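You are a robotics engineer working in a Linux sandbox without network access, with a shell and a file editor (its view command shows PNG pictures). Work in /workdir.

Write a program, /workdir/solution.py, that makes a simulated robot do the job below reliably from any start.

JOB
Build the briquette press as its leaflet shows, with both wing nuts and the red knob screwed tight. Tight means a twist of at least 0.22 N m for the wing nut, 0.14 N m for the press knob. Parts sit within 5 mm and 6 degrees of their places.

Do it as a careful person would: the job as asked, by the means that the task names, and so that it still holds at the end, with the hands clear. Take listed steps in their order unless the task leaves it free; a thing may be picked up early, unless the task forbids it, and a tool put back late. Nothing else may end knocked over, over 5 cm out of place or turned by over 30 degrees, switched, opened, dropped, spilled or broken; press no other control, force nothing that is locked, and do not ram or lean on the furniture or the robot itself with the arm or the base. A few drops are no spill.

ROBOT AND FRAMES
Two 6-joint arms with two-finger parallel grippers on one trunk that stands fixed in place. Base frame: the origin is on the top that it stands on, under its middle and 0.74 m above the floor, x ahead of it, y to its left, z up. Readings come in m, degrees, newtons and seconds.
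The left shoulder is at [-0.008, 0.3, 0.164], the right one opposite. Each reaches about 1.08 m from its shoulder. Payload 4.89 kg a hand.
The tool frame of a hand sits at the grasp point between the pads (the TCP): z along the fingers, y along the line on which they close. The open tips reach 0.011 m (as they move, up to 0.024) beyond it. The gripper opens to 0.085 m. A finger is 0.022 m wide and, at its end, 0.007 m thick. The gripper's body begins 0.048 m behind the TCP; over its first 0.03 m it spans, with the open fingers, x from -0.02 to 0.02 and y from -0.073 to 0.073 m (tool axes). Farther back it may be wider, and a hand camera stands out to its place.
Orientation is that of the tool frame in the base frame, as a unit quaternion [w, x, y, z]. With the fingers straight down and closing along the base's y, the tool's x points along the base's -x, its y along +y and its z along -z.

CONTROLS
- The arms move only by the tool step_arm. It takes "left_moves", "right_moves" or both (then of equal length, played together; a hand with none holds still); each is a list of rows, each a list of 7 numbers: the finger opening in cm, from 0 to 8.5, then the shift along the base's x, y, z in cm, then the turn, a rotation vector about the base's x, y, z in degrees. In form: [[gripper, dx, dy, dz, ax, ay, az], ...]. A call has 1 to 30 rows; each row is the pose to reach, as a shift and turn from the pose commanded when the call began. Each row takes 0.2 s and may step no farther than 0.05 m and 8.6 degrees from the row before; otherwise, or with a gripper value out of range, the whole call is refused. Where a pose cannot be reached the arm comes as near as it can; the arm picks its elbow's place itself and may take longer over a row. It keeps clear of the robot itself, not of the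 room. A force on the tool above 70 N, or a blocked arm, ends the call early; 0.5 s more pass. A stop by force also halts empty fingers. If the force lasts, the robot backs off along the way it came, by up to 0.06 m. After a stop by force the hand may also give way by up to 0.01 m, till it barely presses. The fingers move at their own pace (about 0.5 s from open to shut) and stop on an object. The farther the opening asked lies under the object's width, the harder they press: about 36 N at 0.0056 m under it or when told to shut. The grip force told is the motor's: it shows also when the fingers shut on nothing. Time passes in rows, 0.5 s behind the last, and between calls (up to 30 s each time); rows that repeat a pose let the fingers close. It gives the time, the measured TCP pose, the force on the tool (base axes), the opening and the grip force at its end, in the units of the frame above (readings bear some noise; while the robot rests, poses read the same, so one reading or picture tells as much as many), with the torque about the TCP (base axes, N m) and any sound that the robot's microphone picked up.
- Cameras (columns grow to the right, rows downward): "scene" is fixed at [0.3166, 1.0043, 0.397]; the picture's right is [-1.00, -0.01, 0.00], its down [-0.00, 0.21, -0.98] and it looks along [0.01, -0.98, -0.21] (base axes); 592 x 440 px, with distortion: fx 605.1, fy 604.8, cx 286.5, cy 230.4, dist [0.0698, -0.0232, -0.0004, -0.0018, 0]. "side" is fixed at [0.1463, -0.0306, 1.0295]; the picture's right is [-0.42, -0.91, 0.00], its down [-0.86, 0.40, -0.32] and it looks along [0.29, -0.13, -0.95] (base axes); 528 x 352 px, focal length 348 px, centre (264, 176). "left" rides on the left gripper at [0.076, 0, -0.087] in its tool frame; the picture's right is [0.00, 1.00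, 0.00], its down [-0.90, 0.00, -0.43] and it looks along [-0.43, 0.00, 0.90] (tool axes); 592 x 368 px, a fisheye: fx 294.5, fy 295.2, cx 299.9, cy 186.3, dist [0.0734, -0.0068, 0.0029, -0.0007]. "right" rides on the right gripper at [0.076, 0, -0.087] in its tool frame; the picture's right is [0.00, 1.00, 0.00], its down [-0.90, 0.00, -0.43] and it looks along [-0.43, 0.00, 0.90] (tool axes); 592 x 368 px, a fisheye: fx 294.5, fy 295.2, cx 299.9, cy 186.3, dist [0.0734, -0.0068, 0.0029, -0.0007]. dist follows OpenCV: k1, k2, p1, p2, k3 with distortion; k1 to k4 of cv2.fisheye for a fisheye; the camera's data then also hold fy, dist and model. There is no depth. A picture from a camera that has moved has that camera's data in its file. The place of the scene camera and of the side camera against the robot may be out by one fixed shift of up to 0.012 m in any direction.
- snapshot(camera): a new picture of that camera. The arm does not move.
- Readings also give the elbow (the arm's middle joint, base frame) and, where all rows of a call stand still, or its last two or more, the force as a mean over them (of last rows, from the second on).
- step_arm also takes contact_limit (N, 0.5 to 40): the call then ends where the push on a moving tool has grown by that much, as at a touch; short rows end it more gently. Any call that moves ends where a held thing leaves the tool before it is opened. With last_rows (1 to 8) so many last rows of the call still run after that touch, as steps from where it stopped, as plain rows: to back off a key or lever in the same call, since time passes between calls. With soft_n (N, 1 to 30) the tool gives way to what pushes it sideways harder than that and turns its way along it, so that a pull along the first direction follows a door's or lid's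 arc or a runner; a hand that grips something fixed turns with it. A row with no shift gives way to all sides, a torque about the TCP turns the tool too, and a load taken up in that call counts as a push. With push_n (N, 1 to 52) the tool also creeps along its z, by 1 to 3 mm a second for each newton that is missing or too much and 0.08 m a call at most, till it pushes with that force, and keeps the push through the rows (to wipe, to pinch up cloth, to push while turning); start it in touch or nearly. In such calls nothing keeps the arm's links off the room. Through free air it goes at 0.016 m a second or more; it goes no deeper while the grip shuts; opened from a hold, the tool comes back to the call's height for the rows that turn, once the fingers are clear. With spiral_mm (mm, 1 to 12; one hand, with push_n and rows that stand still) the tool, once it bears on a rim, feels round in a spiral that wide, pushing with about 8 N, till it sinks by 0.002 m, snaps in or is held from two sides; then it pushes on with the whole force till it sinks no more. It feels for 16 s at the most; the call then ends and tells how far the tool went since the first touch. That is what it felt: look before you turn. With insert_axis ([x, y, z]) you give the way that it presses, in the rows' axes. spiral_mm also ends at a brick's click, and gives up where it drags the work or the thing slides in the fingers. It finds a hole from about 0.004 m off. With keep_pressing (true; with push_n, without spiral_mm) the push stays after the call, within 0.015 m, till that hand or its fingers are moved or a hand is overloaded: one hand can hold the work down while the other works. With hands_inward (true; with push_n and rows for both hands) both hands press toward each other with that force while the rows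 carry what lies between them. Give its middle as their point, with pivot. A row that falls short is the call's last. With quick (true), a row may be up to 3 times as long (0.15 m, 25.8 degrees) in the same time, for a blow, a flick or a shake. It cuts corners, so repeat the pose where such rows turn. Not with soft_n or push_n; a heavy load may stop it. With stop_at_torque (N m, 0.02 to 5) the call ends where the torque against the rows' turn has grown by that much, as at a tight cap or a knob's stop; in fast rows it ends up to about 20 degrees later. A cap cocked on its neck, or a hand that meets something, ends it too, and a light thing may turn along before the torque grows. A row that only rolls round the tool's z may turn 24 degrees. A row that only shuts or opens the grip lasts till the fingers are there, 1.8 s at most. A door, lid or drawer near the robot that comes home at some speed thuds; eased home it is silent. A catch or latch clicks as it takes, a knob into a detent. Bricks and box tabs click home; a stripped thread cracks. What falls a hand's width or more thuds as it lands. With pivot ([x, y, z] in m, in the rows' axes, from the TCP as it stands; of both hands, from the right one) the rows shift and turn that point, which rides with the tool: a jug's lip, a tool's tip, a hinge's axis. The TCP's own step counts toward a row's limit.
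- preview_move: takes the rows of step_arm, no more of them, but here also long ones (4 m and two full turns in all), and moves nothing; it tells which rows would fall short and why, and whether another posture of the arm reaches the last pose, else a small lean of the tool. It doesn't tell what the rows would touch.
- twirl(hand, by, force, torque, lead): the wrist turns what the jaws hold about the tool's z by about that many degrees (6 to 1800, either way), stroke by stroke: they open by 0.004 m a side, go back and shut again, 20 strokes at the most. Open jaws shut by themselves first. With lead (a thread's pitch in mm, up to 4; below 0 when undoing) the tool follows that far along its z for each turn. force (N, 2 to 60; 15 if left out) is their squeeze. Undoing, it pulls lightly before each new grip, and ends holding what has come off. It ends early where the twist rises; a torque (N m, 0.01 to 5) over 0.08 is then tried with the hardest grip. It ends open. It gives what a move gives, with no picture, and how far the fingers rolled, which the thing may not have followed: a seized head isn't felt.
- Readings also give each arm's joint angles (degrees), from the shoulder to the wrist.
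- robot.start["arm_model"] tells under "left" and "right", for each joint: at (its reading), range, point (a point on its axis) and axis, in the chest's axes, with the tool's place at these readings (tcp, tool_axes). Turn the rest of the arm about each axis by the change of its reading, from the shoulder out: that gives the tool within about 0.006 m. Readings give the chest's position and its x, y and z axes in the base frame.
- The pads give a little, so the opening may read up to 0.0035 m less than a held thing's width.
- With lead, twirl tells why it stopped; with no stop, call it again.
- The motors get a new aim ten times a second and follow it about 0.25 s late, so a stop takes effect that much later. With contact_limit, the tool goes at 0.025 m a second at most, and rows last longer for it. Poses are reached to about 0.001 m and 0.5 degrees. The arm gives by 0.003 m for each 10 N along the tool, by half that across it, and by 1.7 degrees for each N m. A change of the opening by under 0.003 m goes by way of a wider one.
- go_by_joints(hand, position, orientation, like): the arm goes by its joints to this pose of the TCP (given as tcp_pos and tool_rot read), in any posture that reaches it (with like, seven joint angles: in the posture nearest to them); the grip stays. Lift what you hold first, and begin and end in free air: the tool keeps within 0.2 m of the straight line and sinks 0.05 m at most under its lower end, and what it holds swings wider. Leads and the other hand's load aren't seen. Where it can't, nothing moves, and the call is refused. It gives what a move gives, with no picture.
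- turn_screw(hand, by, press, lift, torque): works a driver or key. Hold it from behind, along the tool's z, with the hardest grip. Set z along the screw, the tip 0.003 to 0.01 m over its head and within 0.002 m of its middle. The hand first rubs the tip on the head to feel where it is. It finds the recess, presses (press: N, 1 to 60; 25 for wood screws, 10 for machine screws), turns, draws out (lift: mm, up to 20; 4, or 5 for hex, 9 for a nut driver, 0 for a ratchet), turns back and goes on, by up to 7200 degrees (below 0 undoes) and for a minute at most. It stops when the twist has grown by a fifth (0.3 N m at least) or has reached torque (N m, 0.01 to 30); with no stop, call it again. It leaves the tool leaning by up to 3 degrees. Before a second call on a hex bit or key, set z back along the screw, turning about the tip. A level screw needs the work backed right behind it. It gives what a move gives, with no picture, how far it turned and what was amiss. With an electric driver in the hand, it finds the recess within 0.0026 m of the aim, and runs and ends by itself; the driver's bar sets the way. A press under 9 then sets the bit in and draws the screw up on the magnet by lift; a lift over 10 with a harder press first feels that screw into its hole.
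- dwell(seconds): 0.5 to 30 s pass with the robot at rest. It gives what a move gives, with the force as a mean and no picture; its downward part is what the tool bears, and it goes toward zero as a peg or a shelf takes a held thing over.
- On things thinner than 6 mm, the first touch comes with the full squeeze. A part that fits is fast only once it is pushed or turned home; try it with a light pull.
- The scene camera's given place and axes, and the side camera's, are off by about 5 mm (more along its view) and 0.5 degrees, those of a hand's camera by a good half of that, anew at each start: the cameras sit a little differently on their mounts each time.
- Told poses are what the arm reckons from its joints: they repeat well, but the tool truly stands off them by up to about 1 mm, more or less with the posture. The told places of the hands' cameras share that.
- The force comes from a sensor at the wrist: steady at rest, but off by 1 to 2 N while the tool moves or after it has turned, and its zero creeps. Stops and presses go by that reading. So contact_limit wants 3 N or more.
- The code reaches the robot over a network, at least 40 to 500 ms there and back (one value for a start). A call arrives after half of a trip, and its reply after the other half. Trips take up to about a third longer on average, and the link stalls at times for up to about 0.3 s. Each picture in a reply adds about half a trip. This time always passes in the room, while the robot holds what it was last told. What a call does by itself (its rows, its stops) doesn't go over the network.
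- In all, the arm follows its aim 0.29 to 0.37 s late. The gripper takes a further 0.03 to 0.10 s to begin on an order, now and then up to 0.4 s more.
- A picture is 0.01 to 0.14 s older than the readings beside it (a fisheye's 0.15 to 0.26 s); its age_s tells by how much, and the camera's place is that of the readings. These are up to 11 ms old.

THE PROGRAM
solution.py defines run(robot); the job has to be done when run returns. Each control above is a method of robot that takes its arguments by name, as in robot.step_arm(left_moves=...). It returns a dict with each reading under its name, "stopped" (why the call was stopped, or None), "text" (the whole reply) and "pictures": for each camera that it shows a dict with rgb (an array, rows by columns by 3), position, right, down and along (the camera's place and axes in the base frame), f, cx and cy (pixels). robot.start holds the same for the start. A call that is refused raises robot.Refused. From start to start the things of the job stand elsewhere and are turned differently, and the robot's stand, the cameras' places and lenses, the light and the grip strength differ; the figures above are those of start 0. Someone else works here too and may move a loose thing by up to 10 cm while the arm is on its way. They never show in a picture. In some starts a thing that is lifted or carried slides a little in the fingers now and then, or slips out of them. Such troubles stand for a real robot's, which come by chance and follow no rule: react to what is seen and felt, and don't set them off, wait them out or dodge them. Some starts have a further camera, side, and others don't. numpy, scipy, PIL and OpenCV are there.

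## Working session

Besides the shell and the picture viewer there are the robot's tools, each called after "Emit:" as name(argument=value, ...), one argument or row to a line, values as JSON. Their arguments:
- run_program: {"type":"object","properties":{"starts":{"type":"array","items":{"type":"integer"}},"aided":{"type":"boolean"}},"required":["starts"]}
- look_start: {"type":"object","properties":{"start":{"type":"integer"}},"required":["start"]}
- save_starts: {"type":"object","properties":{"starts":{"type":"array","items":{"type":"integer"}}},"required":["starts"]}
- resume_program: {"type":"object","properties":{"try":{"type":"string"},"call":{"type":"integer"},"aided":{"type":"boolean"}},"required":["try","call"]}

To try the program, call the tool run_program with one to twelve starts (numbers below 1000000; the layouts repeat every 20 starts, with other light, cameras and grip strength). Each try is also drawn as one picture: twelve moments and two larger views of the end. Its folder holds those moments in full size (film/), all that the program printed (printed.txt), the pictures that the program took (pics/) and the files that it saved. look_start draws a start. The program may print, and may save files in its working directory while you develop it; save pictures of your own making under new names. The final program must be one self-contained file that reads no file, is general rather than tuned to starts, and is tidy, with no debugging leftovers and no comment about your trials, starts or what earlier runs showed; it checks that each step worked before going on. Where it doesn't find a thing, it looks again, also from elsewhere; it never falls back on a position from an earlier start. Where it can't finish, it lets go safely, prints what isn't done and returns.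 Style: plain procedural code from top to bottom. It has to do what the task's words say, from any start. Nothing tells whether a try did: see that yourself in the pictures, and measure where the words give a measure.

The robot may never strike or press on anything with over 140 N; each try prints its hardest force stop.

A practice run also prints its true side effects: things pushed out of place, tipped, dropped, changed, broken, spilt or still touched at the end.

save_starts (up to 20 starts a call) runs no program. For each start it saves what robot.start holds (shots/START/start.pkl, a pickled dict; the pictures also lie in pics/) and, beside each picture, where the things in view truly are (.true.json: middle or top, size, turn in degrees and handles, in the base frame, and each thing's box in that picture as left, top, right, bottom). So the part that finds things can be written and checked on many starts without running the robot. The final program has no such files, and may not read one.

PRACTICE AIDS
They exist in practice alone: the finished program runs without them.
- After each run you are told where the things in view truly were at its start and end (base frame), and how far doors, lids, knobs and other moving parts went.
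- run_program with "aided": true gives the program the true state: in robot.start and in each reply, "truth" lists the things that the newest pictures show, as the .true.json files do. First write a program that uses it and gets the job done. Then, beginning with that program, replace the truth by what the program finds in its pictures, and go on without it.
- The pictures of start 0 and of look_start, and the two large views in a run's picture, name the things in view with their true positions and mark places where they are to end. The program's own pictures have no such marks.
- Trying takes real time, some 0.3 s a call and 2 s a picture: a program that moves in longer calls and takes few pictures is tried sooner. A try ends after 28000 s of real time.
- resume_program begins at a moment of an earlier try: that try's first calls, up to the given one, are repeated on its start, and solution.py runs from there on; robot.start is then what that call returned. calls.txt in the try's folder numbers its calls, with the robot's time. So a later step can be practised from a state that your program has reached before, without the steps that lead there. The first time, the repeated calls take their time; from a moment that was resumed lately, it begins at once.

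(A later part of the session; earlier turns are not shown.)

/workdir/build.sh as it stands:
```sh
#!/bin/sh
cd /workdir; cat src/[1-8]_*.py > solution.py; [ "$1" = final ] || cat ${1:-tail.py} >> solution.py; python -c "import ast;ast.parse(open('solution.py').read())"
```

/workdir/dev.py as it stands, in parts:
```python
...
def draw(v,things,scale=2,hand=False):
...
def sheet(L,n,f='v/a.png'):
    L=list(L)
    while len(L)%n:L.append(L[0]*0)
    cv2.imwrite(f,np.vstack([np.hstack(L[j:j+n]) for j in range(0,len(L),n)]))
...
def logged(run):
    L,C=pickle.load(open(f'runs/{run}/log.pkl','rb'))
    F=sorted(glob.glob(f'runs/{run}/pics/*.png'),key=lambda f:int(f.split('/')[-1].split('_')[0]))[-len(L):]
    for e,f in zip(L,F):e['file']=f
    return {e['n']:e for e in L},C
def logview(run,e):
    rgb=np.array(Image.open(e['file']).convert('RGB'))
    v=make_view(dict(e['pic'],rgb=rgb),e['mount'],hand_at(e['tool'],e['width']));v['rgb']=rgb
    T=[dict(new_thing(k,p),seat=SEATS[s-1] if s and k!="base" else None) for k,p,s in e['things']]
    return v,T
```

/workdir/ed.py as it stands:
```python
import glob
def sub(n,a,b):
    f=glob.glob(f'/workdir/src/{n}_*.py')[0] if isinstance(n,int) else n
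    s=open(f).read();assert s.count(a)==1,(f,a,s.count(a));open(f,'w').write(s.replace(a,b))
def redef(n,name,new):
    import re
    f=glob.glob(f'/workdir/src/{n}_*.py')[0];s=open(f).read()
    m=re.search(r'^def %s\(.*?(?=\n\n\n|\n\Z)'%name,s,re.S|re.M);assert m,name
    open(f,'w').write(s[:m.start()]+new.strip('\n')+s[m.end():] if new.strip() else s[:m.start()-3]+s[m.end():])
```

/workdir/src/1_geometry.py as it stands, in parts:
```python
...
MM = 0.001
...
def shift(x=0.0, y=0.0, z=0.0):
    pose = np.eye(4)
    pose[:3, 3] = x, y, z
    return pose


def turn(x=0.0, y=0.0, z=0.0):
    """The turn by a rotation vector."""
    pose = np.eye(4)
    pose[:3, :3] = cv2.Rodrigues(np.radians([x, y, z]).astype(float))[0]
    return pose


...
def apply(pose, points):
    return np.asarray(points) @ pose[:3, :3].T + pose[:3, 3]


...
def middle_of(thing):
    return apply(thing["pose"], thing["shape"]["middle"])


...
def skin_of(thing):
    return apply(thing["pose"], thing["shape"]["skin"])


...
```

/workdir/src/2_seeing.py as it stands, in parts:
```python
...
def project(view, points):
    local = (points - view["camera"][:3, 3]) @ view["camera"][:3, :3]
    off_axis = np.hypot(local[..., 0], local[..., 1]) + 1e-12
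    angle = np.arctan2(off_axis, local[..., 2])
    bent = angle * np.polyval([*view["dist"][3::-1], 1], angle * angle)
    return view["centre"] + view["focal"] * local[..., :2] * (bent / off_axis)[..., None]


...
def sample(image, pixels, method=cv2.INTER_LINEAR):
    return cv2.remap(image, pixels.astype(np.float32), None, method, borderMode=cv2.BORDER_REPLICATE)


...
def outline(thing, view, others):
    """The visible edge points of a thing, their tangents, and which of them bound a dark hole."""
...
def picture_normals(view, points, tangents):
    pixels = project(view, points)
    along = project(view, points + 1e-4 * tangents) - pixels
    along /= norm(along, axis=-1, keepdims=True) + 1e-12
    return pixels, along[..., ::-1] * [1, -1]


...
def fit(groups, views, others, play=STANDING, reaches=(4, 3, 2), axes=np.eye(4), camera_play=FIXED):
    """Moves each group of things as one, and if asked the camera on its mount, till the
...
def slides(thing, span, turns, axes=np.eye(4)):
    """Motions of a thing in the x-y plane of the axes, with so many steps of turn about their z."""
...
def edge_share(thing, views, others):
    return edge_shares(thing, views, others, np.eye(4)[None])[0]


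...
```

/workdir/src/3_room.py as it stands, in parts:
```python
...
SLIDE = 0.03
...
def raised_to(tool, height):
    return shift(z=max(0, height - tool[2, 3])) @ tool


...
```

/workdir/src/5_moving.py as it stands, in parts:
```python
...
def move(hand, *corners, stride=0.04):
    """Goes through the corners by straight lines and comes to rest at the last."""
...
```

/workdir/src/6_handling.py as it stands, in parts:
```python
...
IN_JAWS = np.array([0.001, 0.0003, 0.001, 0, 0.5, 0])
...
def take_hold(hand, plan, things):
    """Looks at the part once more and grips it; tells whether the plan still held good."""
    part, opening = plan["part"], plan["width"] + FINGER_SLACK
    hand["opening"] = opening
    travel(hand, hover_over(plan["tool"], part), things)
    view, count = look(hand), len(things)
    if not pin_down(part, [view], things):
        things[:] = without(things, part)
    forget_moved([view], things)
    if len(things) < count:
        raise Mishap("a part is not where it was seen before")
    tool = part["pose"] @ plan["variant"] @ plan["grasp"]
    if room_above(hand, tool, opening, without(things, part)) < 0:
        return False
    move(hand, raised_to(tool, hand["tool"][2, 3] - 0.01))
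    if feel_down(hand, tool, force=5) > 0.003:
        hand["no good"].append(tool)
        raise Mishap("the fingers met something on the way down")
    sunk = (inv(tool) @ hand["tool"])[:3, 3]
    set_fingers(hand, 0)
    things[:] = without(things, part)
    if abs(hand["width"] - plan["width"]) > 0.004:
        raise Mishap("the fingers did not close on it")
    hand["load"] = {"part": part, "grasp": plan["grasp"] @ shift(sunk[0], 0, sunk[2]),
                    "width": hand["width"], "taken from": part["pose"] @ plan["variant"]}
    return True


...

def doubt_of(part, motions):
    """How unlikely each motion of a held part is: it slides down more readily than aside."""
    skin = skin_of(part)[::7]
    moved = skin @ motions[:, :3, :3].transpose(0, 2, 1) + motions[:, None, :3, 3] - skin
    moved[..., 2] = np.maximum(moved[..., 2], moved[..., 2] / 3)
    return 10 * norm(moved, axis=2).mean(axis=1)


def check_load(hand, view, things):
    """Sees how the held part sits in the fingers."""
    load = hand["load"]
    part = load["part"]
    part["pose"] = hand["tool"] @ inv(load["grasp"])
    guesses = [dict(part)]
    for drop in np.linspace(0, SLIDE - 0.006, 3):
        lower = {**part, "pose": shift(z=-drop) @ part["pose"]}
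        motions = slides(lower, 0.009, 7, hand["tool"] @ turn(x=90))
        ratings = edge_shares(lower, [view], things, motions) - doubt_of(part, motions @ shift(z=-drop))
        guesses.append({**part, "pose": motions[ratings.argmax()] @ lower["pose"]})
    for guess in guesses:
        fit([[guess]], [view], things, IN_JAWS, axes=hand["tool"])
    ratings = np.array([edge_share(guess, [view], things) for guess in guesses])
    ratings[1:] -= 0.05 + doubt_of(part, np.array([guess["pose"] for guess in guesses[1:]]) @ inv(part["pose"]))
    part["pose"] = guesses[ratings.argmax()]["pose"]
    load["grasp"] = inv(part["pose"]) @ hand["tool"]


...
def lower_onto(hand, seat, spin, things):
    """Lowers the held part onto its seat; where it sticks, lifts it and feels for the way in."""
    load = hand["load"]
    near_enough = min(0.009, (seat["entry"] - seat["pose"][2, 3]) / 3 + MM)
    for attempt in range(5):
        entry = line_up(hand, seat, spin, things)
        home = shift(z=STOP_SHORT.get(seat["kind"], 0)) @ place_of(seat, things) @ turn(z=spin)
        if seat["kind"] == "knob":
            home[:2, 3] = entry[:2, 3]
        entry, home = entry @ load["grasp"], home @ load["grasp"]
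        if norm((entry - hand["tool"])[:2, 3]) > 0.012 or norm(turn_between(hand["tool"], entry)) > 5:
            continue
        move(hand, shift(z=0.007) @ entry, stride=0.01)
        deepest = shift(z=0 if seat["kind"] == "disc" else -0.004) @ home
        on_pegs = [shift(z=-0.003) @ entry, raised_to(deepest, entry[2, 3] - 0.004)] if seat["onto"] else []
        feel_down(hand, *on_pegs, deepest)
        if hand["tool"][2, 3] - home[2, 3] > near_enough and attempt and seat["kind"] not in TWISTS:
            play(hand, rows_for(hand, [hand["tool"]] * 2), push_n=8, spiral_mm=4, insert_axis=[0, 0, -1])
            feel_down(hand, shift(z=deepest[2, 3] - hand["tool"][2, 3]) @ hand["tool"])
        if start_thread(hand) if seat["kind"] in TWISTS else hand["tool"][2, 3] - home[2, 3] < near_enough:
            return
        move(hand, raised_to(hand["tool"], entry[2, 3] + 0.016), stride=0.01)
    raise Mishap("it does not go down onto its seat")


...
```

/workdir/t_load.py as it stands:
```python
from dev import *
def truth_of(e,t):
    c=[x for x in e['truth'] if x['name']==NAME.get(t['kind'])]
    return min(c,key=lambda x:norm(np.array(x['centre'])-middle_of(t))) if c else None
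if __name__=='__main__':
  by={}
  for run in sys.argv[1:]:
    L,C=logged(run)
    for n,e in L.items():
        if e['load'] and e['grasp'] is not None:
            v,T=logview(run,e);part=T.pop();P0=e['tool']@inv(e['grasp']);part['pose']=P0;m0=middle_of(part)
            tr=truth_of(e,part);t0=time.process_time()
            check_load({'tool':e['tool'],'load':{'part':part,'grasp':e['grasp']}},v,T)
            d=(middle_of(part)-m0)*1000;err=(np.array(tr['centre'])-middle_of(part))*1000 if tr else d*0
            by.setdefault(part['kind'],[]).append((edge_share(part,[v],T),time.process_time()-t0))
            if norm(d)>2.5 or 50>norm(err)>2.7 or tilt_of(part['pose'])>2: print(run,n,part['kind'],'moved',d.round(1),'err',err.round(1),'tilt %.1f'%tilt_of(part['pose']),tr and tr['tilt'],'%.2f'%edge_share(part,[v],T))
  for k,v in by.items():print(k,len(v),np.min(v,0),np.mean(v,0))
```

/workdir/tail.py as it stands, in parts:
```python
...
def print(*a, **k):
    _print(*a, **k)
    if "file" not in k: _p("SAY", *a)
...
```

View /workdir/v/a.png

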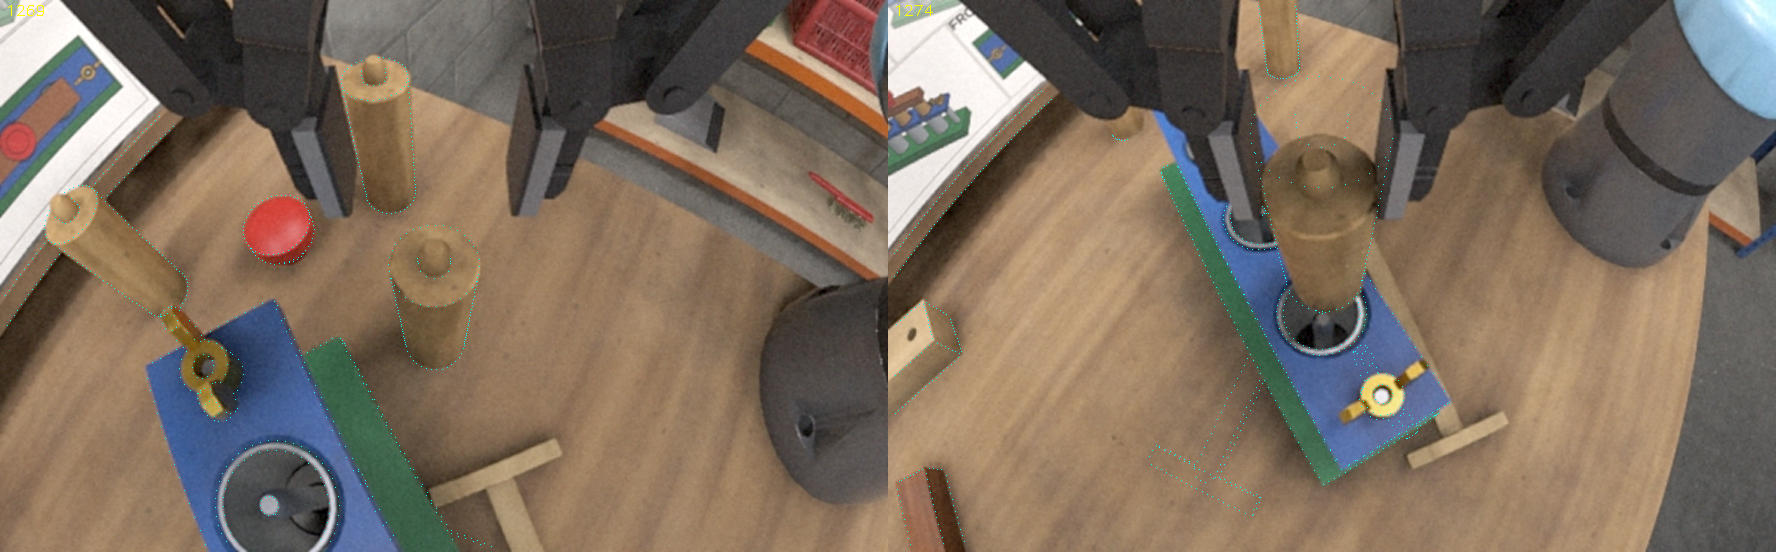

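```bash
cd /workdir && cat > t_ld2.py <<'E'
from t_load import *
O=[];P=[]
for a in sys.argv[2:]:
    run,n=a.split(':');L,C=logged(run);e=L[int(n)];v,T=logview(run,e);part=T.pop();part['pose']=e['tool']@inv(e['grasp'])
    g=dict(part);fit([[g]],[v],T,IN_JAWS,axes=e['tool'])
    check_load({'tool':e['tool'],'load':{'part':part,'grasp':e['grasp']}},v,T)
    print(a,'%.2f %.2f'%(edge_share(g,[v],T),edge_share(part,[v],T)))
    x,y=project(v,apply(e['tool'],[0,0,.02]));x,y=int(591-x),int(367-y);s=4;w,h=eval(sys.argv[1])
    O.append(draw(v,[g],s)[(y-h)*s:(y+h)*s,(x-w)*s:(x+w)*s]);P.append(draw(v,[part],s)[(y-h)*s:(y+h)*s,(x-w)*s:(x+w)*s])
sheet(O+P,len(O))
E
python t_ld2.py 30,65 015_start1:57 015_start6:42 015_start6:72 014_start6:57 015_start14:57 016_start6:60
```

```text
015_start1:57 0.71 0.80
015_start6:42 0.67 0.67
015_start6:72 0.63 0.63
014_start6:57 0.60 0.82
015_start14:57 0.62 0.83
016_start6:60 0.33 0.66
```

View /workdir/v/a.png

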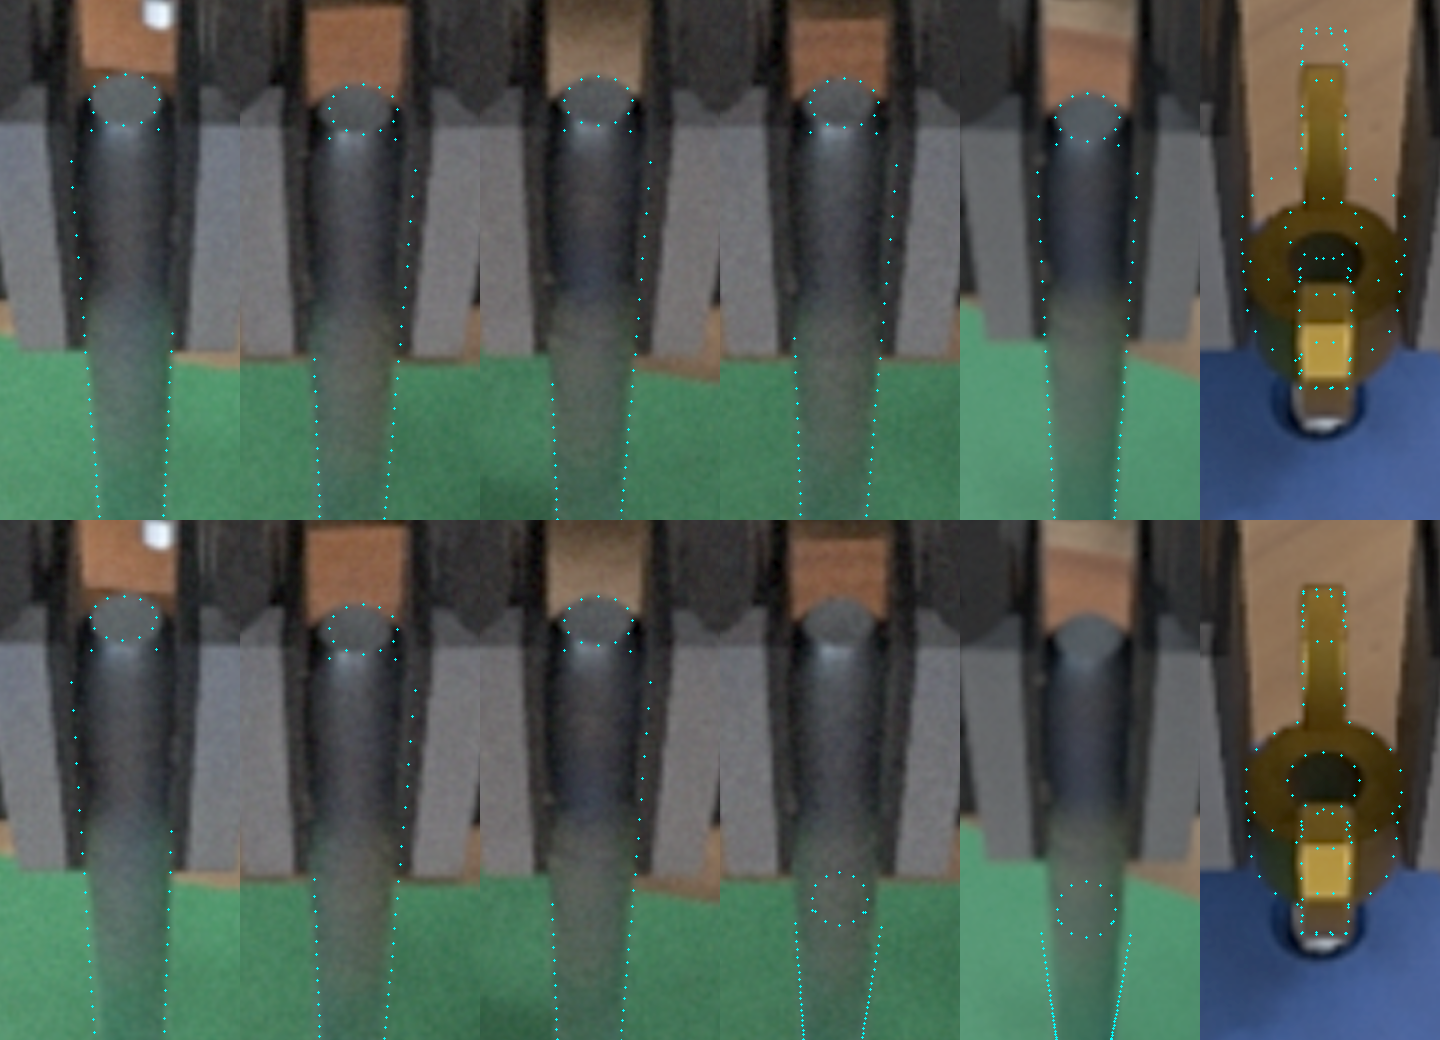

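```bash
cd /workdir && python - <<'E'
from ed import *
redef(2,'edge_shares','''
def edge_shares(thing, views, others, motions, upright=1.0):
    """For each small motion of a thing, the share of its outline that then lies along edges.
    What runs up and down the picture counts with the weight upright."""
    total, count = np.zeros(len(motions)), 2
    for view in views:
        points, tangents, _ = outline(thing, view, others)
        if len(points):
            every = 1 + len(points) * len(motions) * len(views) // 200000
            moved = points[::every] @ motions[:, :3, :3].transpose(0, 2, 1) + motions[:, None, :3, 3]
            pixels, normals = project(view, moved), picture_normals(view, points, tangents)[1][::every]
            weights = every * normals ** 2 @ [upright, 1]
            normals *= max(1.2, MM * view["focal"][0] / norm(middle_of(thing) - view["camera"][:3, 3]))
            across, along = [norm(sample(view["detail"], pixels + step) - sample(view["detail"], pixels - step), axis=2)
                             for step in (normals, normals[:, ::-1] * [1, -1])]
            total += np.clip((across - 2 * along - 0.015) / 0.05, 0, 1) @ weights
            count += weights.sum()
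    return total / count
''')
redef(2,'edge_share','''
def edge_share(thing, views, others, upright=1.0):
    return edge_shares(thing, views, others, np.eye(4)[None], upright)[0]
''')
redef(6,'doubt_of','''
def doubt_of(part, motions):
    """How unlikely each motion of a held part is: it slides up or down more readily than aside."""
    skin = skin_of(part)[::7]
    moved = skin @ motions[:, :3, :3].transpose(0, 2, 1) + motions[:, None, :3, 3] - skin
    return 2 * np.sqrt(norm(moved * [1, 1, 0.15], axis=2).mean(axis=1))
''')
redef(6,'check_load','''
def check_load(hand, view, things):
    """Sees how the held part sits in the fingers, mostly by its ends and rims, which show a slide."""
    load = hand["load"]
    part = load["part"]
    part["pose"] = hand["tool"] @ inv(load["grasp"])
    guesses = [dict(part)]
    for drop in np.linspace(0, SLIDE - 0.006, 3):
        lower = {**part, "pose": shift(z=-drop) @ part["pose"]}
        motions = slides(lower, 0.009, 7, hand["tool"] @ turn(x=90))
        ratings = edge_shares(lower, [view], things, motions, 0.15) - doubt_of(part, motions @ shift(z=-drop))
        guesses.append({**part, "pose": motions[ratings.argmax()] @ lower["pose"]})
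    for guess in guesses:
        fit([[guess]], [view], things, IN_JAWS, axes=hand["tool"])
    doubts = doubt_of(part, np.array([guess["pose"] for guess in guesses]) @ inv(part["pose"]))
    part["pose"] = guesses[np.argmax([edge_share(guess, [view], things, 0.15) for guess in guesses] - doubts)]["pose"]
    load["grasp"] = inv(part["pose"]) @ hand["tool"]
''')
sub('t_load.py',"tr and tr['tilt'],'%.2f'%edge_share(part,[v],T)","tr and tr['tilt'],'%.2f'%edge_share(part,[v],T,.15)")
sub('t_load.py',"append((edge_share(part,[v],T)","append((edge_share(part,[v],T,.15)")
sub('t_load.py',"if e['load'] and e['grasp'] is not None:","if e['load'] and e['grasp'] is not None and not(run[:3]=='016' and n>100):")
E
./build.sh; (python t_load.py 015_start1 015_start6 013_start0 016_start6 014_start6 014_start14 013_start6 > v/p1.txt 2>&1 & python t_load.py 015_start14 015_start16 013_start16 014_start1 014_start16 013_start14 > v/p2.txt 2>&1; wait); cat v/p1.txt v/p2.txt
```

```text
015_start1 42 pin moved [-1.5 -0.  -4.7] err [0.  0.4 3. ] tilt 6.0 0 0.69
015_start1 57 pin moved [-0.4 -0.4 -5.5] err [-0.8  0.7  5.3] tilt 6.1 0 0.74
015_start1 62 pin moved [1.3 0.  7.5] err [ 3.4  0.8 -9.8] tilt 3.9 4 0.62
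015_start1 77 pin moved [  2.2  -0.6 -10.1] err [-2.4  0.8  9.7] tilt 8.4 0 0.69
015_start1 91 disc moved [ 0.1 -0.3  4.5] err [-1.3  1.3 -0.7] tilt 0.1 0 0.90
015_start1 1274 plunger moved [  2.9  -5.2 -24. ] err [-0.5 -0.5  0.5] tilt 8.5 9 0.56
015_start1 1296 plunger moved [ 2.5  0.1 -1.8] err [-2.7  0.1  2.3] tilt 1.4 0 0.71
015_start1 1310 plunger moved [ 0.4  0.  -2.2] err [-1.1 -1.5  2.6] tilt 0.7 0 0.66
015_start6 42 pin moved [-1.4  0.8 -3.3] err [ 1.  -0.2  3.4] tilt 6.0 0 0.72
015_start6 57 pin moved [-1.7  0.3 -3.2] err [1.8 0.4 3.1] tilt 6.2 0 0.69
015_start6 72 pin moved [  4.2   1.2 -11.8] err [-3.3 -0.8 12.2] tilt 9.9 1 0.70
015_start6 77 pin moved [0.9 0.3 8.3] err [-0.1 -0.9 -0.8] tilt 4.4 5 0.65
015_start6 147 pipe moved [-0.5  0.5 -1. ] err [-1.  -2.   1.7] tilt 0.6 0 0.86
013_start0 30 pin moved [-1.7 -0.6 -2.9] err [3.3 0.4 3.3] tilt 6.1 0 0.69
013_start0 44 pin moved [-1.7 -0.8 -2.6] err [3.2 1.3 2.6] tilt 6.6 0 0.70
013_start0 337 plunger moved [-0.6  1.6 -2.3] err [ 0.1 -0.5  2.2] tilt 0.3 0 0.70
013_start0 350 plunger moved [ 2.8 -0.3 -2.7] err [-1.   0.6  2.5] tilt 1.4 0 0.77
016_start6 43 plate moved [ 0.1  1.5 -2.2] err [ 0.1 -1.8  2.6] tilt 0.6 1 0.98
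016_start6 60 nut moved [-0.4  0.1 -4.4] err [-0.2  0.4 -0.4] tilt 0.3 1 0.65
014_start6 42 pin moved [ 1.7  0.4 -9.1] err [-2.4 -0.4  9.1] tilt 8.0 0 0.72
014_start6 57 pin moved [-1.4  0.6 -3.3] err [ 1.6 -1.1  3.5] tilt 6.4 1 0.74
014_start6 59 pin moved [0.2 0.2 4.6] err [-6.1 -0.4  6.2] tilt 6.1 9 0.74
014_start6 74 pin moved [ 1.3  0.6 -7.7] err [-0.9 -0.1  7.4] tilt 8.6 0 0.71
014_start6 88 disc moved [ 0.7  0.  -1.9] err [-1.5  0.1  1.7] tilt 3.7 0 0.92
014_start14 72 pin moved [-0.9 -0.8 -4.4] err [1.3 0.1 4.2] tilt 6.2 0 0.59
013_start6 30 pin moved [  3.3   0.5 -12.1] err [-3.5  0.  12. ] tilt 9.7 0 0.73
013_start6 44 pin moved [ 1.3  0.5 -7.4] err [-0.7 -0.2  8.4] tilt 8.0 0 0.68
013_start6 164 plate moved [ 0.1  1.5 -1.7] err [-0.2 -2.2  1.8] tilt 0.9 1 0.96
013_start6 258 nut moved [ 0.8  2.  -2.4] err [230.3 -92.3  81.8] tilt 0.4 0 0.59
pin 21 [0.5  0.13] [0.66 0.17]
disc 18 [0.73 0.11] [0.81 0.15]
pipe 18 [0.82 0.12] [0.87 0.16]
bar 7 [0.87 0.15] [0.9 0.2]
plate 16 [0.91 0.21] [0.95 0.24]
nut 13 [0.58 0.1 ] [0.65 0.13]
plunger 6 [0.56 0.13] [0.68 0.14]
knob 1 [0.87 0.14] [0.87 0.14]
015_start14 42 pin moved [-1.6 -0.  -4.5] err [ 1.1 -0.3  4.3] tilt 6.2 0 0.60
015_start14 57 pin moved [ 0.1 -0.1 -5.9] err [-0.4 -0.6  6.2] tilt 6.3 0 0.61
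015_start14 72 pin moved [ 0.1 -0.2 -5.8] err [-0.   0.   5.5] tilt 6.4 0 0.66
015_start16 58 pin moved [-1.7  0.  -3.2] err [2.4 0.2 3.8] tilt 6.1 0 0.71
015_start16 88 pin moved [-0.7 -0.7 -5. ] err [2.2 1.3 4.8] tilt 7.6 0 0.65
015_start16 200 plate moved [-0.4  0.4 -2.6] err [1.  0.7 2. ] tilt 0.2 0 0.97
015_start16 202 plate moved [-0.3  0.7 -2.3] err [1.2 0.3 2.9] tilt 0.8 0 0.97
013_start16 30 pin moved [ 1.2 -0.5 -7.6] err [-0.9  0.2  8.2] tilt 8.1 0 0.71
013_start16 241 plate moved [-0.4  1.1 -2.4] err [0.3 0.5 2.1] tilt 0.0 0 0.98
013_start16 269 nut moved [ 0.9  0.4 -2.6] err [-0.4 -0.2  2. ] tilt 0.3 0 0.66
013_start16 360 nut moved [ 0.6  0.2 -4.3] err [234.9 -70.8  87.9] tilt 66.5 0 0.58
013_start16 379 nut moved [ 0.1 -0.4 -0.6] err [235.5 -94.2  84.7] tilt 89.9 0 0.51
013_start16 391 nut moved [ 0.2 -0.1 -9.5] err [235.1 -95.4  88.7] tilt 7.6 0 0.52
014_start1 42 pin moved [-0.8 -0.1 -4.4] err [0.2 0.5 3.9] tilt 6.3 0 0.67
014_start1 57 pin moved [-1.3 -0.5 -4.1] err [-0.1  0.1  3.9] tilt 6.2 1 0.74
014_start1 72 pin moved [-1.7  0.1 -3. ] err [1.4 0.6 3.3] tilt 6.3 0 0.63
014_start1 200 plate moved [ 0.3  1.8 -2.1] err [-0.5  0.7  2.3] tilt 0.3 0 0.98
014_start16 72 pin moved [ 1.6 -0.2 -8.7] err [-0.7  0.5  9.1] tilt 8.2 0 0.67
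014_start16 86 disc moved [-0.2 -0.6  1.2] err [ 1.4  0.7 -1.1] tilt 2.5 0 0.91
014_start16 114 disc moved [-0.5 -0.2  0.6] err [ 0.3  1.2 -0.7] tilt 2.3 1 0.83
013_start14 179 nut moved [ 0.7 -0.  -3. ] err [ 0.2 -1.   2.9] tilt 0.3 0 0.74
pin 18 [0.51 0.12] [0.64 0.16]
disc 18 [0.72 0.11] [0.81 0.14]
pipe 18 [0.84 0.11] [0.86 0.14]
bar 5 [0.87 0.15] [0.91 0.18]
plate 14 [0.92 0.2 ] [0.97 0.27]
nut 11 [0.51 0.09] [0.62 0.12]
plunger 2 [0.79 0.13] [0.79 0.13]
```

```bash
cd /workdir && python - <<'E'
from ed import *
redef(6,'doubt_of','''
def doubt_of(part, motions):
    """How unlikely each motion of a held part is: it slides up or down more readily than aside."""
    skin = skin_of(part)[::7]
    moved = skin @ motions[:, :3, :3].transpose(0, 2, 1) + motions[:, None, :3, 3] - skin
    return (np.interp(abs(moved[..., 2]).mean(axis=1), [0, 0.0015, SLIDE], [0, 0.07, 0.12])
            + np.interp(norm(moved[..., :2], axis=2).mean(axis=1), [0, 0.0015, 0.0025, SLIDE], [0, 0.05, 0.2, 0.25]))
''')
redef(6,'check_load','''
def check_load(hand, view, things):
    """Sees how the held part sits in the fingers, mostly by its ends and rims, which show a slide."""
    load = hand["load"]
    part = load["part"]
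    part["pose"] = hand["tool"] @ inv(load["grasp"])
    rated = []
    for drop in np.linspace(0, SLIDE - 0.006, 3):
        lower = {**part, "pose": shift(z=-drop) @ part["pose"]}
        motions = slides(lower, 0.009, 7, hand["tool"] @ turn(x=90))
        doubts = doubt_of(part, motions @ shift(z=-drop)) / (1 + load["knocks"] / 2)
        for index in {doubts.argmin(), (edge_shares(lower, [view], things, motions, 0.3) - doubts).argmax()}:
            guess = {**part, "pose": motions[index] @ lower["pose"]}
            fit([[guess]], [view], things, IN_JAWS, axes=hand["tool"])
            rated.append((edge_share(guess, [view], things, 0.3) - doubts[index], guess["pose"]))
    part["pose"] = max(rated, key=lambda entry: entry[0])[1]
    load["grasp"] = inv(part["pose"]) @ hand["tool"]
''')
sub(6,'''shift(sunk[0], 0, sunk[2]),
''','''shift(sunk[0], 0, sunk[2]), "knocks": 0,
''')
sub(6,'''        move(hand, raised_to(hand["tool"], entry[2, 3] + 0.016), stride=0.01)
''','''        move(hand, raised_to(hand["tool"], entry[2, 3] + 0.016), stride=0.01)
        load["knocks"] += 1
''')
sub('t_load.py',"'grasp':e['grasp']}","'grasp':e['grasp'],'knocks':0}")
E
./build.sh; (python t_load.py 015_start1 015_start6 013_start0 016_start6 014_start6 014_start14 013_start6 > v/p1.txt 2>&1 & python t_load.py 015_start14 015_start16 013_start16 014_start1 014_start16 013_start14 > v/p2.txt 2>&1; wait); cat v/p1.txt v/p2.txt | grep moved
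```

```text
015_start1 62 pin moved [ 0.4 -0.1 -0.6] err [ 4.3  0.9 -1.8] tilt 0.3 4 0.44
015_start1 91 disc moved [ 0.1 -0.3  4.5] err [-1.3  1.3 -0.7] tilt 0.1 0 0.90
015_start1 1274 plunger moved [  0.3  -0.3 -23.9] err [ 2.1 -5.4  0.4] tilt 0.6 9 0.49
015_start6 77 pin moved [6.6 0.9 1.1] err [-5.7 -1.5  6.5] tilt 1.9 5 0.65
016_start6 60 nut moved [-0.4  0.1 -4.4] err [-0.2  0.4 -0.4] tilt 0.3 1 0.65
014_start6 59 pin moved [-0.3  0.2  0.1] err [-5.7 -0.4 10.8] tilt 0.2 9 0.54
013_start16 360 nut moved [ 0.6  0.2 -4.3] err [234.9 -70.8  87.9] tilt 66.5 0 0.58
013_start16 379 nut moved [ 0.1 -0.4 -0.6] err [235.5 -94.2  84.7] tilt 89.9 0 0.51
013_start16 391 nut moved [ -0.3  -0.5 -15.1] err [235.6 -95.   94.3] tilt 7.5 0 0.55
014_start1 200 plate moved [ 0.4 -0.4  0.1] err [-0.7  2.9  0.1] tilt 0.8 0 0.94
```

Emit:
run_program(
  starts=[21,34,36,27,28,32],
  aided=true,
)

```text
start 21: the program ran to its end; ended at 1434 s after 698 calls; force stops 0; side effects: none; picture: runs/017_start21/film.png
truly, at the start (base frame, m): press base middle [0.386, -0.132, 0.054], turned -97.0 degrees; core pin middle [0.536, 0.097, 0.055], turned -110.0 degrees; ejector disc middle [0.273, 0.066, 0.008], turned -100.0 degrees; press pipe middle [0.332, 0.149, 0.038], turned -79.0 degrees; hollow plunger middle [0.501, -0.257, 0.056], turned -87.0 degrees; core pin middle [0.521, 0.055, 0.055], turned -110.0 degrees; ejector disc middle [0.215, 0.114, 0.008], turned -97.0 degrees; press pipe middle [0.43, 0.081, 0.038], turned -79.0 degrees; hollow plunger middle [0.33, -0.323, 0.056], turned -84.0 degrees; core pin middle [0.506, 0.014, 0.055], turned -110.0 degrees; ejector disc middle [0.34, 0.047, 0.008], turned -101.0 degrees; press pipe middle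 [0.425, 0.159, 0.038], turned -55.0 degrees; hollow plunger middle [0.408, -0.398, 0.056], turned -81.0 degrees; guide plate middle [0.257, -0.138, 0.017], turned -83.0 degrees; press bar middle [0.52, -0.131, 0.016], turned -95.0 degrees; wing nut middle [0.155, -0.315, 0.013], turned -48.0 degrees
truly, at the end (base frame, m): press base middle [0.385, -0.132, 0.054], turned -97.0 degrees; ejector disc middle [0.385, -0.133, 0.032], turned -127.0 degrees; press pipe middle [0.386, -0.133, 0.062], turned -116.0 degrees; hollow plunger middle [0.393, -0.069, 0.096], turned -54.0 degrees; core pin middle [0.386, -0.132, 0.054], turned -117.0 degrees; ejector disc middle [0.393, -0.069, 0.032], turned -146.0 degrees; press pipe middle [0.379, -0.196, 0.062], turned -106.0 degrees; hollow plunger middle [0.386, -0.132, 0.096], turned -22.0 degrees; core pin middle [0.378, -0.196, 0.054], turned -127.0 degrees; ejector disc middle [0.378, -0.196, 0.032], turned -151.0 degrees; press pipe middle [0.393, -0.069, 0.062], turned -82.0 degrees; hollow plunger middle [0.378, -0.197, 0.096], turned 13.0 degrees; guide plate middle [0.386, -0.131, 0.094], turned -97.0 degrees; press bar middle [0.447, -0.327, 0.016], turned -152.0 degrees; wing nut middle [0.398, -0.019, 0.112], turned -51.0 degrees; wing nut middle [0.372, -0.245, 0.112], turned -71.0 degrees
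Trouble with a knob: the base is not where it was seen before.
Trouble putting it back: it met something on the way down.
Trouble with a knob: a part is not where it was seen before.
Trouble with a knob: the base is not where it was seen before.
Trouble with a knob: the base is not where it was seen before.
Trouble with a knob: the base is not where it was seen before.
Trouble with a knob: the base is not where it was seen before.
Trouble with a knob: the base is not where it was seen before.
Trouble with a knob: the base is not where it was seen before.
Trouble with a knob: the base is not where it was seen before.
Trouble with a knob: the base is not where it was seen before.
Trouble with a knob: the base is not where it was seen before.
Trouble with a knob: the base is not where it was seen before.
Not fitted: knob
t 1434.2 calls 698 cpu 149

start 34: the program ran to its end; ended at 518 s after 285 calls; force stops 0; side effects: none; picture: runs/017_start34/film.png
truly, at the start (base frame, m): press base middle [0.399, -0.113, 0.054], turned -91.0 degrees; core pin middle [0.513, 0.095, 0.055], turned -108.0 degrees; ejector disc middle [0.185, 0.062, 0.008], turned -97.0 degrees; press pipe middle [0.337, 0.161, 0.038], turned -80.0 degrees; hollow plunger middle [0.32, -0.228, 0.056], turned -86.0 degrees; core pin middle [0.5, 0.053, 0.055], turned -108.0 degrees; ejector disc middle [0.241, 0.148, 0.008], turned -87.0 degrees; press pipe middle [0.413, 0.085, 0.038], turned -99.0 degrees; hollow plunger middle [0.487, -0.307, 0.056], turned -64.0 degrees; core pin middle [0.487, 0.011, 0.055], turned -108.0 degrees; ejector disc middle [0.3, 0.097, 0.008], turned -84.0 degrees; press pipe middle [0.46, 0.17, 0.038], turned -83.0 degrees; hollow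 plunger middle [0.407, -0.401, 0.056], turned -53.0 degrees; guide plate middle [0.222, -0.143, 0.017], turned -93.0 degrees; press bar middle [0.514, -0.13, 0.016], turned -83.0 degrees; wing nut middle [0.275, -0.355, 0.013], turned -88.0 degrees
truly, at the end (base frame, m): press base middle [0.399, -0.113, 0.054], turned -91.0 degrees; core pin middle [0.399, -0.048, 0.054], turned -111.0 degrees; ejector disc middle [0.398, -0.113, 0.032], turned -137.0 degrees; press pipe middle [0.402, 0.172, 0.038], turned -83.0 degrees; hollow plunger middle [0.32, -0.228, 0.056], turned -86.0 degrees; core pin middle [0.399, -0.112, 0.054], turned -110.0 degrees; ejector disc middle [0.4, -0.049, 0.032], turned -121.0 degrees; press pipe middle [0.398, -0.177, 0.062], turned -100.0 degrees; hollow plunger middle [0.487, -0.307, 0.056], turned -64.0 degrees; core pin middle [0.397, -0.177, 0.054], turned -121.0 degrees; ejector disc middle [0.398, -0.177, 0.032], turned -117.0 degrees; press pipe middle [0.399, -0.113, 0.062], turned -44.0 degrees; hollow plunger middle [0.407, -0.401, 0.056], turned -53.0 degrees; guide plate middle [0.222, -0.143, 0.017], turned -93.0 degrees; press bar middle [0.514, -0.13, 0.016], turned -83.0 degrees; wing nut middle [0.275, -0.355, 0.013], turned -88.0 degrees
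Trouble with a disc: a part is not where it was seen before.
Trouble with a pipe: a part is not where it was seen before.
Trouble with a pipe: a part is not where it was seen before.
Trouble with a pipe: a part is not where it was seen before.
Trouble with a pipe: a part is not where it was seen before.
Trouble with a pipe: a part is not where it was seen before.
Trouble with a pipe: a part is not where it was seen before.
Trouble with a pipe: a part is not where it was seen before.
Trouble with a pipe: a part is not where it was seen before.
Trouble with a pipe: a part is not where it was seen before.
Trouble with a pipe: a part is not where it was seen before.
Trouble with a pipe: a part is not where it was seen before.
Trouble with a pipe: a part is not where it was seen before.
Not fitted: pipe, plate, nut, nut, plunger, plunger, plunger, bar, knob
t 517.7 calls 285 cpu 61

start 36: the program ran to its end; ended at 1367 s after 745 calls; force stops 0; side effects: none; picture: runs/017_start36/film.png
truly, at the start (base frame, m): press base middle [0.393, -0.112, 0.054], turned -85.0 degrees; core pin middle [0.529, 0.161, 0.055], turned -93.0 degrees; ejector disc middle [0.197, 0.047, 0.008], turned -111.0 degrees; press pipe middle [0.349, 0.121, 0.038], turned -86.0 degrees; hollow plunger middle [0.477, -0.313, 0.056], turned -59.0 degrees; core pin middle [0.527, 0.117, 0.055], turned -93.0 degrees; ejector disc middle [0.135, 0.068, 0.008], turned -71.0 degrees; press pipe middle [0.499, -0.001, 0.038], turned -75.0 degrees; hollow plunger middle [0.374, -0.449, 0.056], turned -75.0 degrees; core pin middle [0.525, 0.073, 0.055], turned -93.0 degrees; ejector disc middle [0.283, 0.078, 0.008], turned -85.0 degrees; press pipe middle [0.415,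 0.175, 0.038], turned -86.0 degrees; hollow plunger middle [0.382, -0.319, 0.056], turned -54.0 degrees; guide plate middle [0.25, -0.146, 0.017], turned -79.0 degrees; press bar middle [0.53, -0.173, 0.016], turned -88.0 degrees; wing nut middle [0.215, -0.321, 0.013], turned -88.0 degrees
truly, at the end (base frame, m): press base middle [0.392, -0.112, 0.054], turned -84.0 degrees; core pin middle [0.386, -0.048, 0.054], turned -96.0 degrees; ejector disc middle [0.392, -0.111, 0.032], turned -146.0 degrees; press pipe middle [0.393, -0.111, 0.062], turned -110.0 degrees; hollow plunger middle [0.393, -0.11, 0.096], turned -56.0 degrees; core pin middle [0.393, -0.112, 0.054], turned -105.0 degrees; ejector disc middle [0.386, -0.048, 0.032], turned -107.0 degrees; press pipe middle [0.399, -0.175, 0.062], turned -86.0 degrees; hollow plunger middle [0.4, -0.174, 0.096], turned 41.0 degrees; core pin middle [0.399, -0.175, 0.054], turned -96.0 degrees; ejector disc middle [0.399, -0.176, 0.032], turned -148.0 degrees; press pipe middle [0.386, -0.048, 0.062], turned -112.0 degrees; hollow plunger middle [0.385, -0.048, 0.096], turned -48.0 degrees; guide plate middle [0.393, -0.111, 0.094], turned -84.0 degrees; press bar middle [0.48, -0.387, 0.016], turned 51.0 degrees; wing nut middle [0.381, 0.002, 0.112], turned -56.0 degrees
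Trouble with a knob: the base is not where it was seen before.
Trouble putting it back: it met something on the way down.
Trouble with a knob: a part is not where it was seen before.
Trouble with a knob: the base is not where it was seen before.
Trouble with a knob: the base is not where it was seen before.
Trouble putting it back: it met something on the way down.
Trouble with a knob: a part is not where it was seen before.
Trouble with a knob: the base is not where it was seen before.
Trouble with a knob: the base is not where it was seen before.
Trouble with a knob: the base is not where it was seen before.
Trouble with a knob: the base is not where it was seen before.
Trouble with a knob: the base is not where it was seen before.
Trouble with a knob: it does not go down onto its seat.
Trouble putting it back: it met something on the way down.
Trouble with a knob: a part is not where it was seen before.
Not fitted: knob
t 1367.3 calls 745 cpu 122

start 27: the program ran to its end; ended at 929 s after 449 calls; force stops 0; side effects: none; picture: runs/017_start27/film.png
truly, at the start (base frame, m): press base middle [0.372, -0.109, 0.054], turned -90.0 degrees; core pin middle [0.532, 0.155, 0.055], turned -99.0 degrees; ejector disc middle [0.169, -0.063, 0.008], turned -127.0 degrees; press pipe middle [0.324, 0.138, 0.038], turned -114.0 degrees; hollow plunger middle [0.482, -0.3, 0.056], turned -81.0 degrees; core pin middle [0.525, 0.112, 0.055], turned -99.0 degrees; ejector disc middle [0.129, 0.079, 0.008], turned -106.0 degrees; press pipe middle [0.413, 0.089, 0.038], turned -85.0 degrees; hollow plunger middle [0.504, -0.448, 0.056], turned -60.0 degrees; core pin middle [0.517, 0.068, 0.055], turned -99.0 degrees; ejector disc middle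 [0.277, 0.023, 0.008], turned -113.0 degrees; press pipe middle [0.43, 0.155, 0.038], turned -89.0 degrees; hollow plunger middle [0.394, -0.443, 0.056], turned -114.0 degrees; guide plate middle [0.257, -0.155, 0.017], turned -92.0 degrees; press bar middle [0.515, -0.089, 0.016], turned -80.0 degrees; wing nut middle [0.154, -0.28, 0.013], turned -63.0 degrees
truly, at the end (base frame, m): press base middle [0.372, -0.11, 0.054], turned -90.0 degrees; core pin middle [0.372, -0.046, 0.054], turned -100.0 degrees; ejector disc middle [0.372, -0.11, 0.032], turned -155.0 degrees; press pipe middle [0.372, -0.11, 0.062], turned -135.0 degrees; hollow plunger middle [0.373, -0.044, 0.096], turned -41.0 degrees; core pin middle [0.372, -0.11, 0.054], turned -111.0 degrees; ejector disc middle [0.372, -0.046, 0.032], turned -139.0 degrees; press pipe middle [0.372, -0.173, 0.062], turned -113.0 degrees; hollow plunger middle [0.372, -0.172, 0.096], turned -33.0 degrees; core pin middle [0.371, -0.174, 0.054], turned -115.0 degrees; ejector disc middle [0.372, -0.174, 0.032], turned -101.0 degrees; press pipe middle [0.373, -0.046, 0.062], turned -98.0 degrees; hollow plunger middle [0.372, -0.109, 0.096], turned -94.0 degrees; guide plate middle [0.372, -0.109, 0.094], turned -90.0 degrees; press bar middle [0.306, -0.421, 0.019], turned 48.0 degrees; wing nut middle [0.372, 0.004, 0.112], turned -52.0 degrees
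Trouble with a pipe: a part is not where it was seen before.
Trouble with a knob: the base is not where it was seen before.
Trouble putting it back: the arm fell short.
Stopped: the arm fell short.
Not fitted: knob
t 928.7 calls 449 cpu 73

start 28: the program ran to its end; ended at 1501 s after 665 calls; force stops 0; side effects: none; picture: runs/017_start28/film.png
truly, at the start (base frame, m): press base middle [0.396, -0.152, 0.054], turned -88.0 degrees; core pin middle [0.491, 0.159, 0.055], turned -97.0 degrees; ejector disc middle [0.267, 0.067, 0.008], turned -88.0 degrees; press pipe middle [0.314, 0.133, 0.038], turned -78.0 degrees; hollow plunger middle [0.475, -0.33, 0.056], turned -116.0 degrees; core pin middle [0.485, 0.115, 0.055], turned -97.0 degrees; ejector disc middle [0.132, 0.06, 0.008], turned -97.0 degrees; press pipe middle [0.499, -0.014, 0.038], turned -86.0 degrees; hollow plunger middle [0.438, -0.439, 0.056], turned -97.0 degrees; core pin middle [0.48, 0.072, 0.055], turned -97.0 degrees; ejector disc middle [0.354, 0.061, 0.008], turned -55.0 degrees; press pipe middle [0.415, 0.13, 0.038], turned -89.0 degrees; hollow plunger middle [0.41, -0.381, 0.056], turned -99.0 degrees; guide plate middle [0.227, -0.137, 0.017], turned -88.0 degrees; press bar middle [0.517, -0.199, 0.016], turned -94.0 degrees; wing nut middle [0.147, -0.302, 0.013], turned -29.0 degrees
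truly, at the end (base frame, m): press base middle [0.368, -0.138, 0.054], turned -98.0 degrees; core pin middle [0.377, -0.075, 0.054], turned -118.0 degrees; ejector disc middle [0.368, -0.139, 0.032], turned -140.0 degrees; press pipe middle [0.377, -0.074, 0.062], turned -120.0 degrees; hollow plunger middle [0.375, -0.075, 0.096], turned -124.0 degrees; core pin middle [0.368, -0.138, 0.054], turned -128.0 degrees; ejector disc middle [0.376, -0.075, 0.032], turned -143.0 degrees; press pipe middle [0.36, -0.201, 0.062], turned -77.0 degrees; hollow plunger middle [0.361, -0.202, 0.096], turned -17.0 degrees; core pin middle [0.359, -0.202, 0.054], turned -123.0 degrees; ejector disc middle [0.359, -0.201, 0.032], turned -92.0 degrees; press pipe middle [0.368, -0.138, 0.062], turned -128.0 degrees; hollow plunger middle [0.368, -0.137, 0.096], turned -172.0 degrees; guide plate middle [0.369, -0.138, 0.094], turned -98.0 degrees; press bar middle [0.446, -0.192, 0.019], turned 98.0 degrees; wing nut middle [0.352, -0.251, 0.112], turned -32.0 degrees
Trouble with a knob: the base is not where it was seen before.
Trouble putting it back: it met something on the way down.
Trouble with a knob: a part is not where it was seen before.
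Trouble with a knob: it does not go down onto its seat.
Trouble with a knob: it left the fingers.
Trouble with a knob: it left the fingers.
Trouble with a knob: the fingers met something on the way down.
nd, poses[:count]))
  File "solution.py", line 985, in play
    reply = hand["robot"].step_arm(**{f"{hand['side']}_moves": np.array(rows).tolist()}, **options)
  File "solution.py", line 1616, in f
    if _D["t"] > _D.get("limit", 1500) or _D["n"] > 800: raise RuntimeError("dev limit")
                                                         ^^^^^^^^^^^^^^^^^^^^^^^^^^^^^^^
RuntimeError: dev limit

t 1500.3 calls 665 cpu 181

start 32: the program ran to its end; ended at 1055 s after 518 calls; force stops 1, the hardest at 70 N; side effects: none; picture: runs/017_start32/film.png
truly, at the start (base frame, m): press base middle [0.395, -0.11, 0.054], turned -89.0 degrees; core pin middle [0.524, 0.146, 0.055], turned -96.0 degrees; ejector disc middle [0.259, 0.07, 0.008], turned -95.0 degrees; press pipe middle [0.35, 0.131, 0.038], turned -105.0 degrees; hollow plunger middle [0.414, -0.319, 0.056], turned -99.0 degrees; core pin middle [0.52, 0.102, 0.055], turned -96.0 degrees; ejector disc middle [0.247, 0.16, 0.008], turned -83.0 degrees; press pipe middle [0.451, 0.093, 0.038], turned -93.0 degrees; hollow plunger middle [0.402, -0.415, 0.056], turned -60.0 degrees; core pin middle [0.515, 0.058, 0.055], turned -96.0 degrees; ejector disc middle [0.369, 0.065, 0.008], turned -90.0 degrees; press pipe middle [0.418, 0.158, 0.038], turned -94.0 degrees; hollow plunger middle [0.504, -0.417, 0.056], turned -82.0 degrees; guide plate middle [0.261, -0.119, 0.017], turned -100.0 degrees; press bar middle [0.513, -0.224, 0.016], turned -76.0 degrees; wing nut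 middle [0.143, -0.306, 0.013], turned -99.0 degrees
truly, at the end (base frame, m): press base middle [0.395, -0.111, 0.054], turned -89.0 degrees; core pin middle [0.394, -0.047, 0.054], turned -99.0 degrees; ejector disc middle [0.395, -0.111, 0.032], turned -124.0 degrees; press pipe middle [0.395, -0.111, 0.062], turned -134.0 degrees; hollow plunger middle [0.394, -0.047, 0.096], turned -98.0 degrees; core pin middle [0.395, -0.11, 0.054], turned -109.0 degrees; ejector disc middle [0.394, -0.047, 0.032], turned -114.0 degrees; press pipe middle [0.396, -0.175, 0.062], turned -92.0 degrees; hollow plunger middle [0.394, -0.111, 0.096], turned -49.0 degrees; core pin middle [0.396, -0.175, 0.054], turned -108.0 degrees; ejector disc middle [0.397, -0.175, 0.032], turned -109.0 degrees; press pipe middle [0.394, -0.046, 0.062], turned -113.0 degrees; hollow plunger middle [0.395, -0.176, 0.096], turned 50.0 degrees; guide plate middle [0.395, -0.11, 0.094], turned -89.0 degrees; press bar middle [0.364, -0.264, 0.088], turned 60.0 degrees; wing nut middle [0.392, 0.003, 0.112], turned -66.0 degrees
Trouble with a knob: the base is not where it was seen before.
Trouble putting it back: stopped in row 16 (right hand): the force on the tool passed its limit at 70 N (the readings are from after the stop); the commanded pose is now the measured one.
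Trouble with a knob: none is in sight.
Trouble with a knob: none is in sight.
Trouble with a knob: none is in sight.
Not fitted: knob
t 1054.5 calls 518 cpu 127
```

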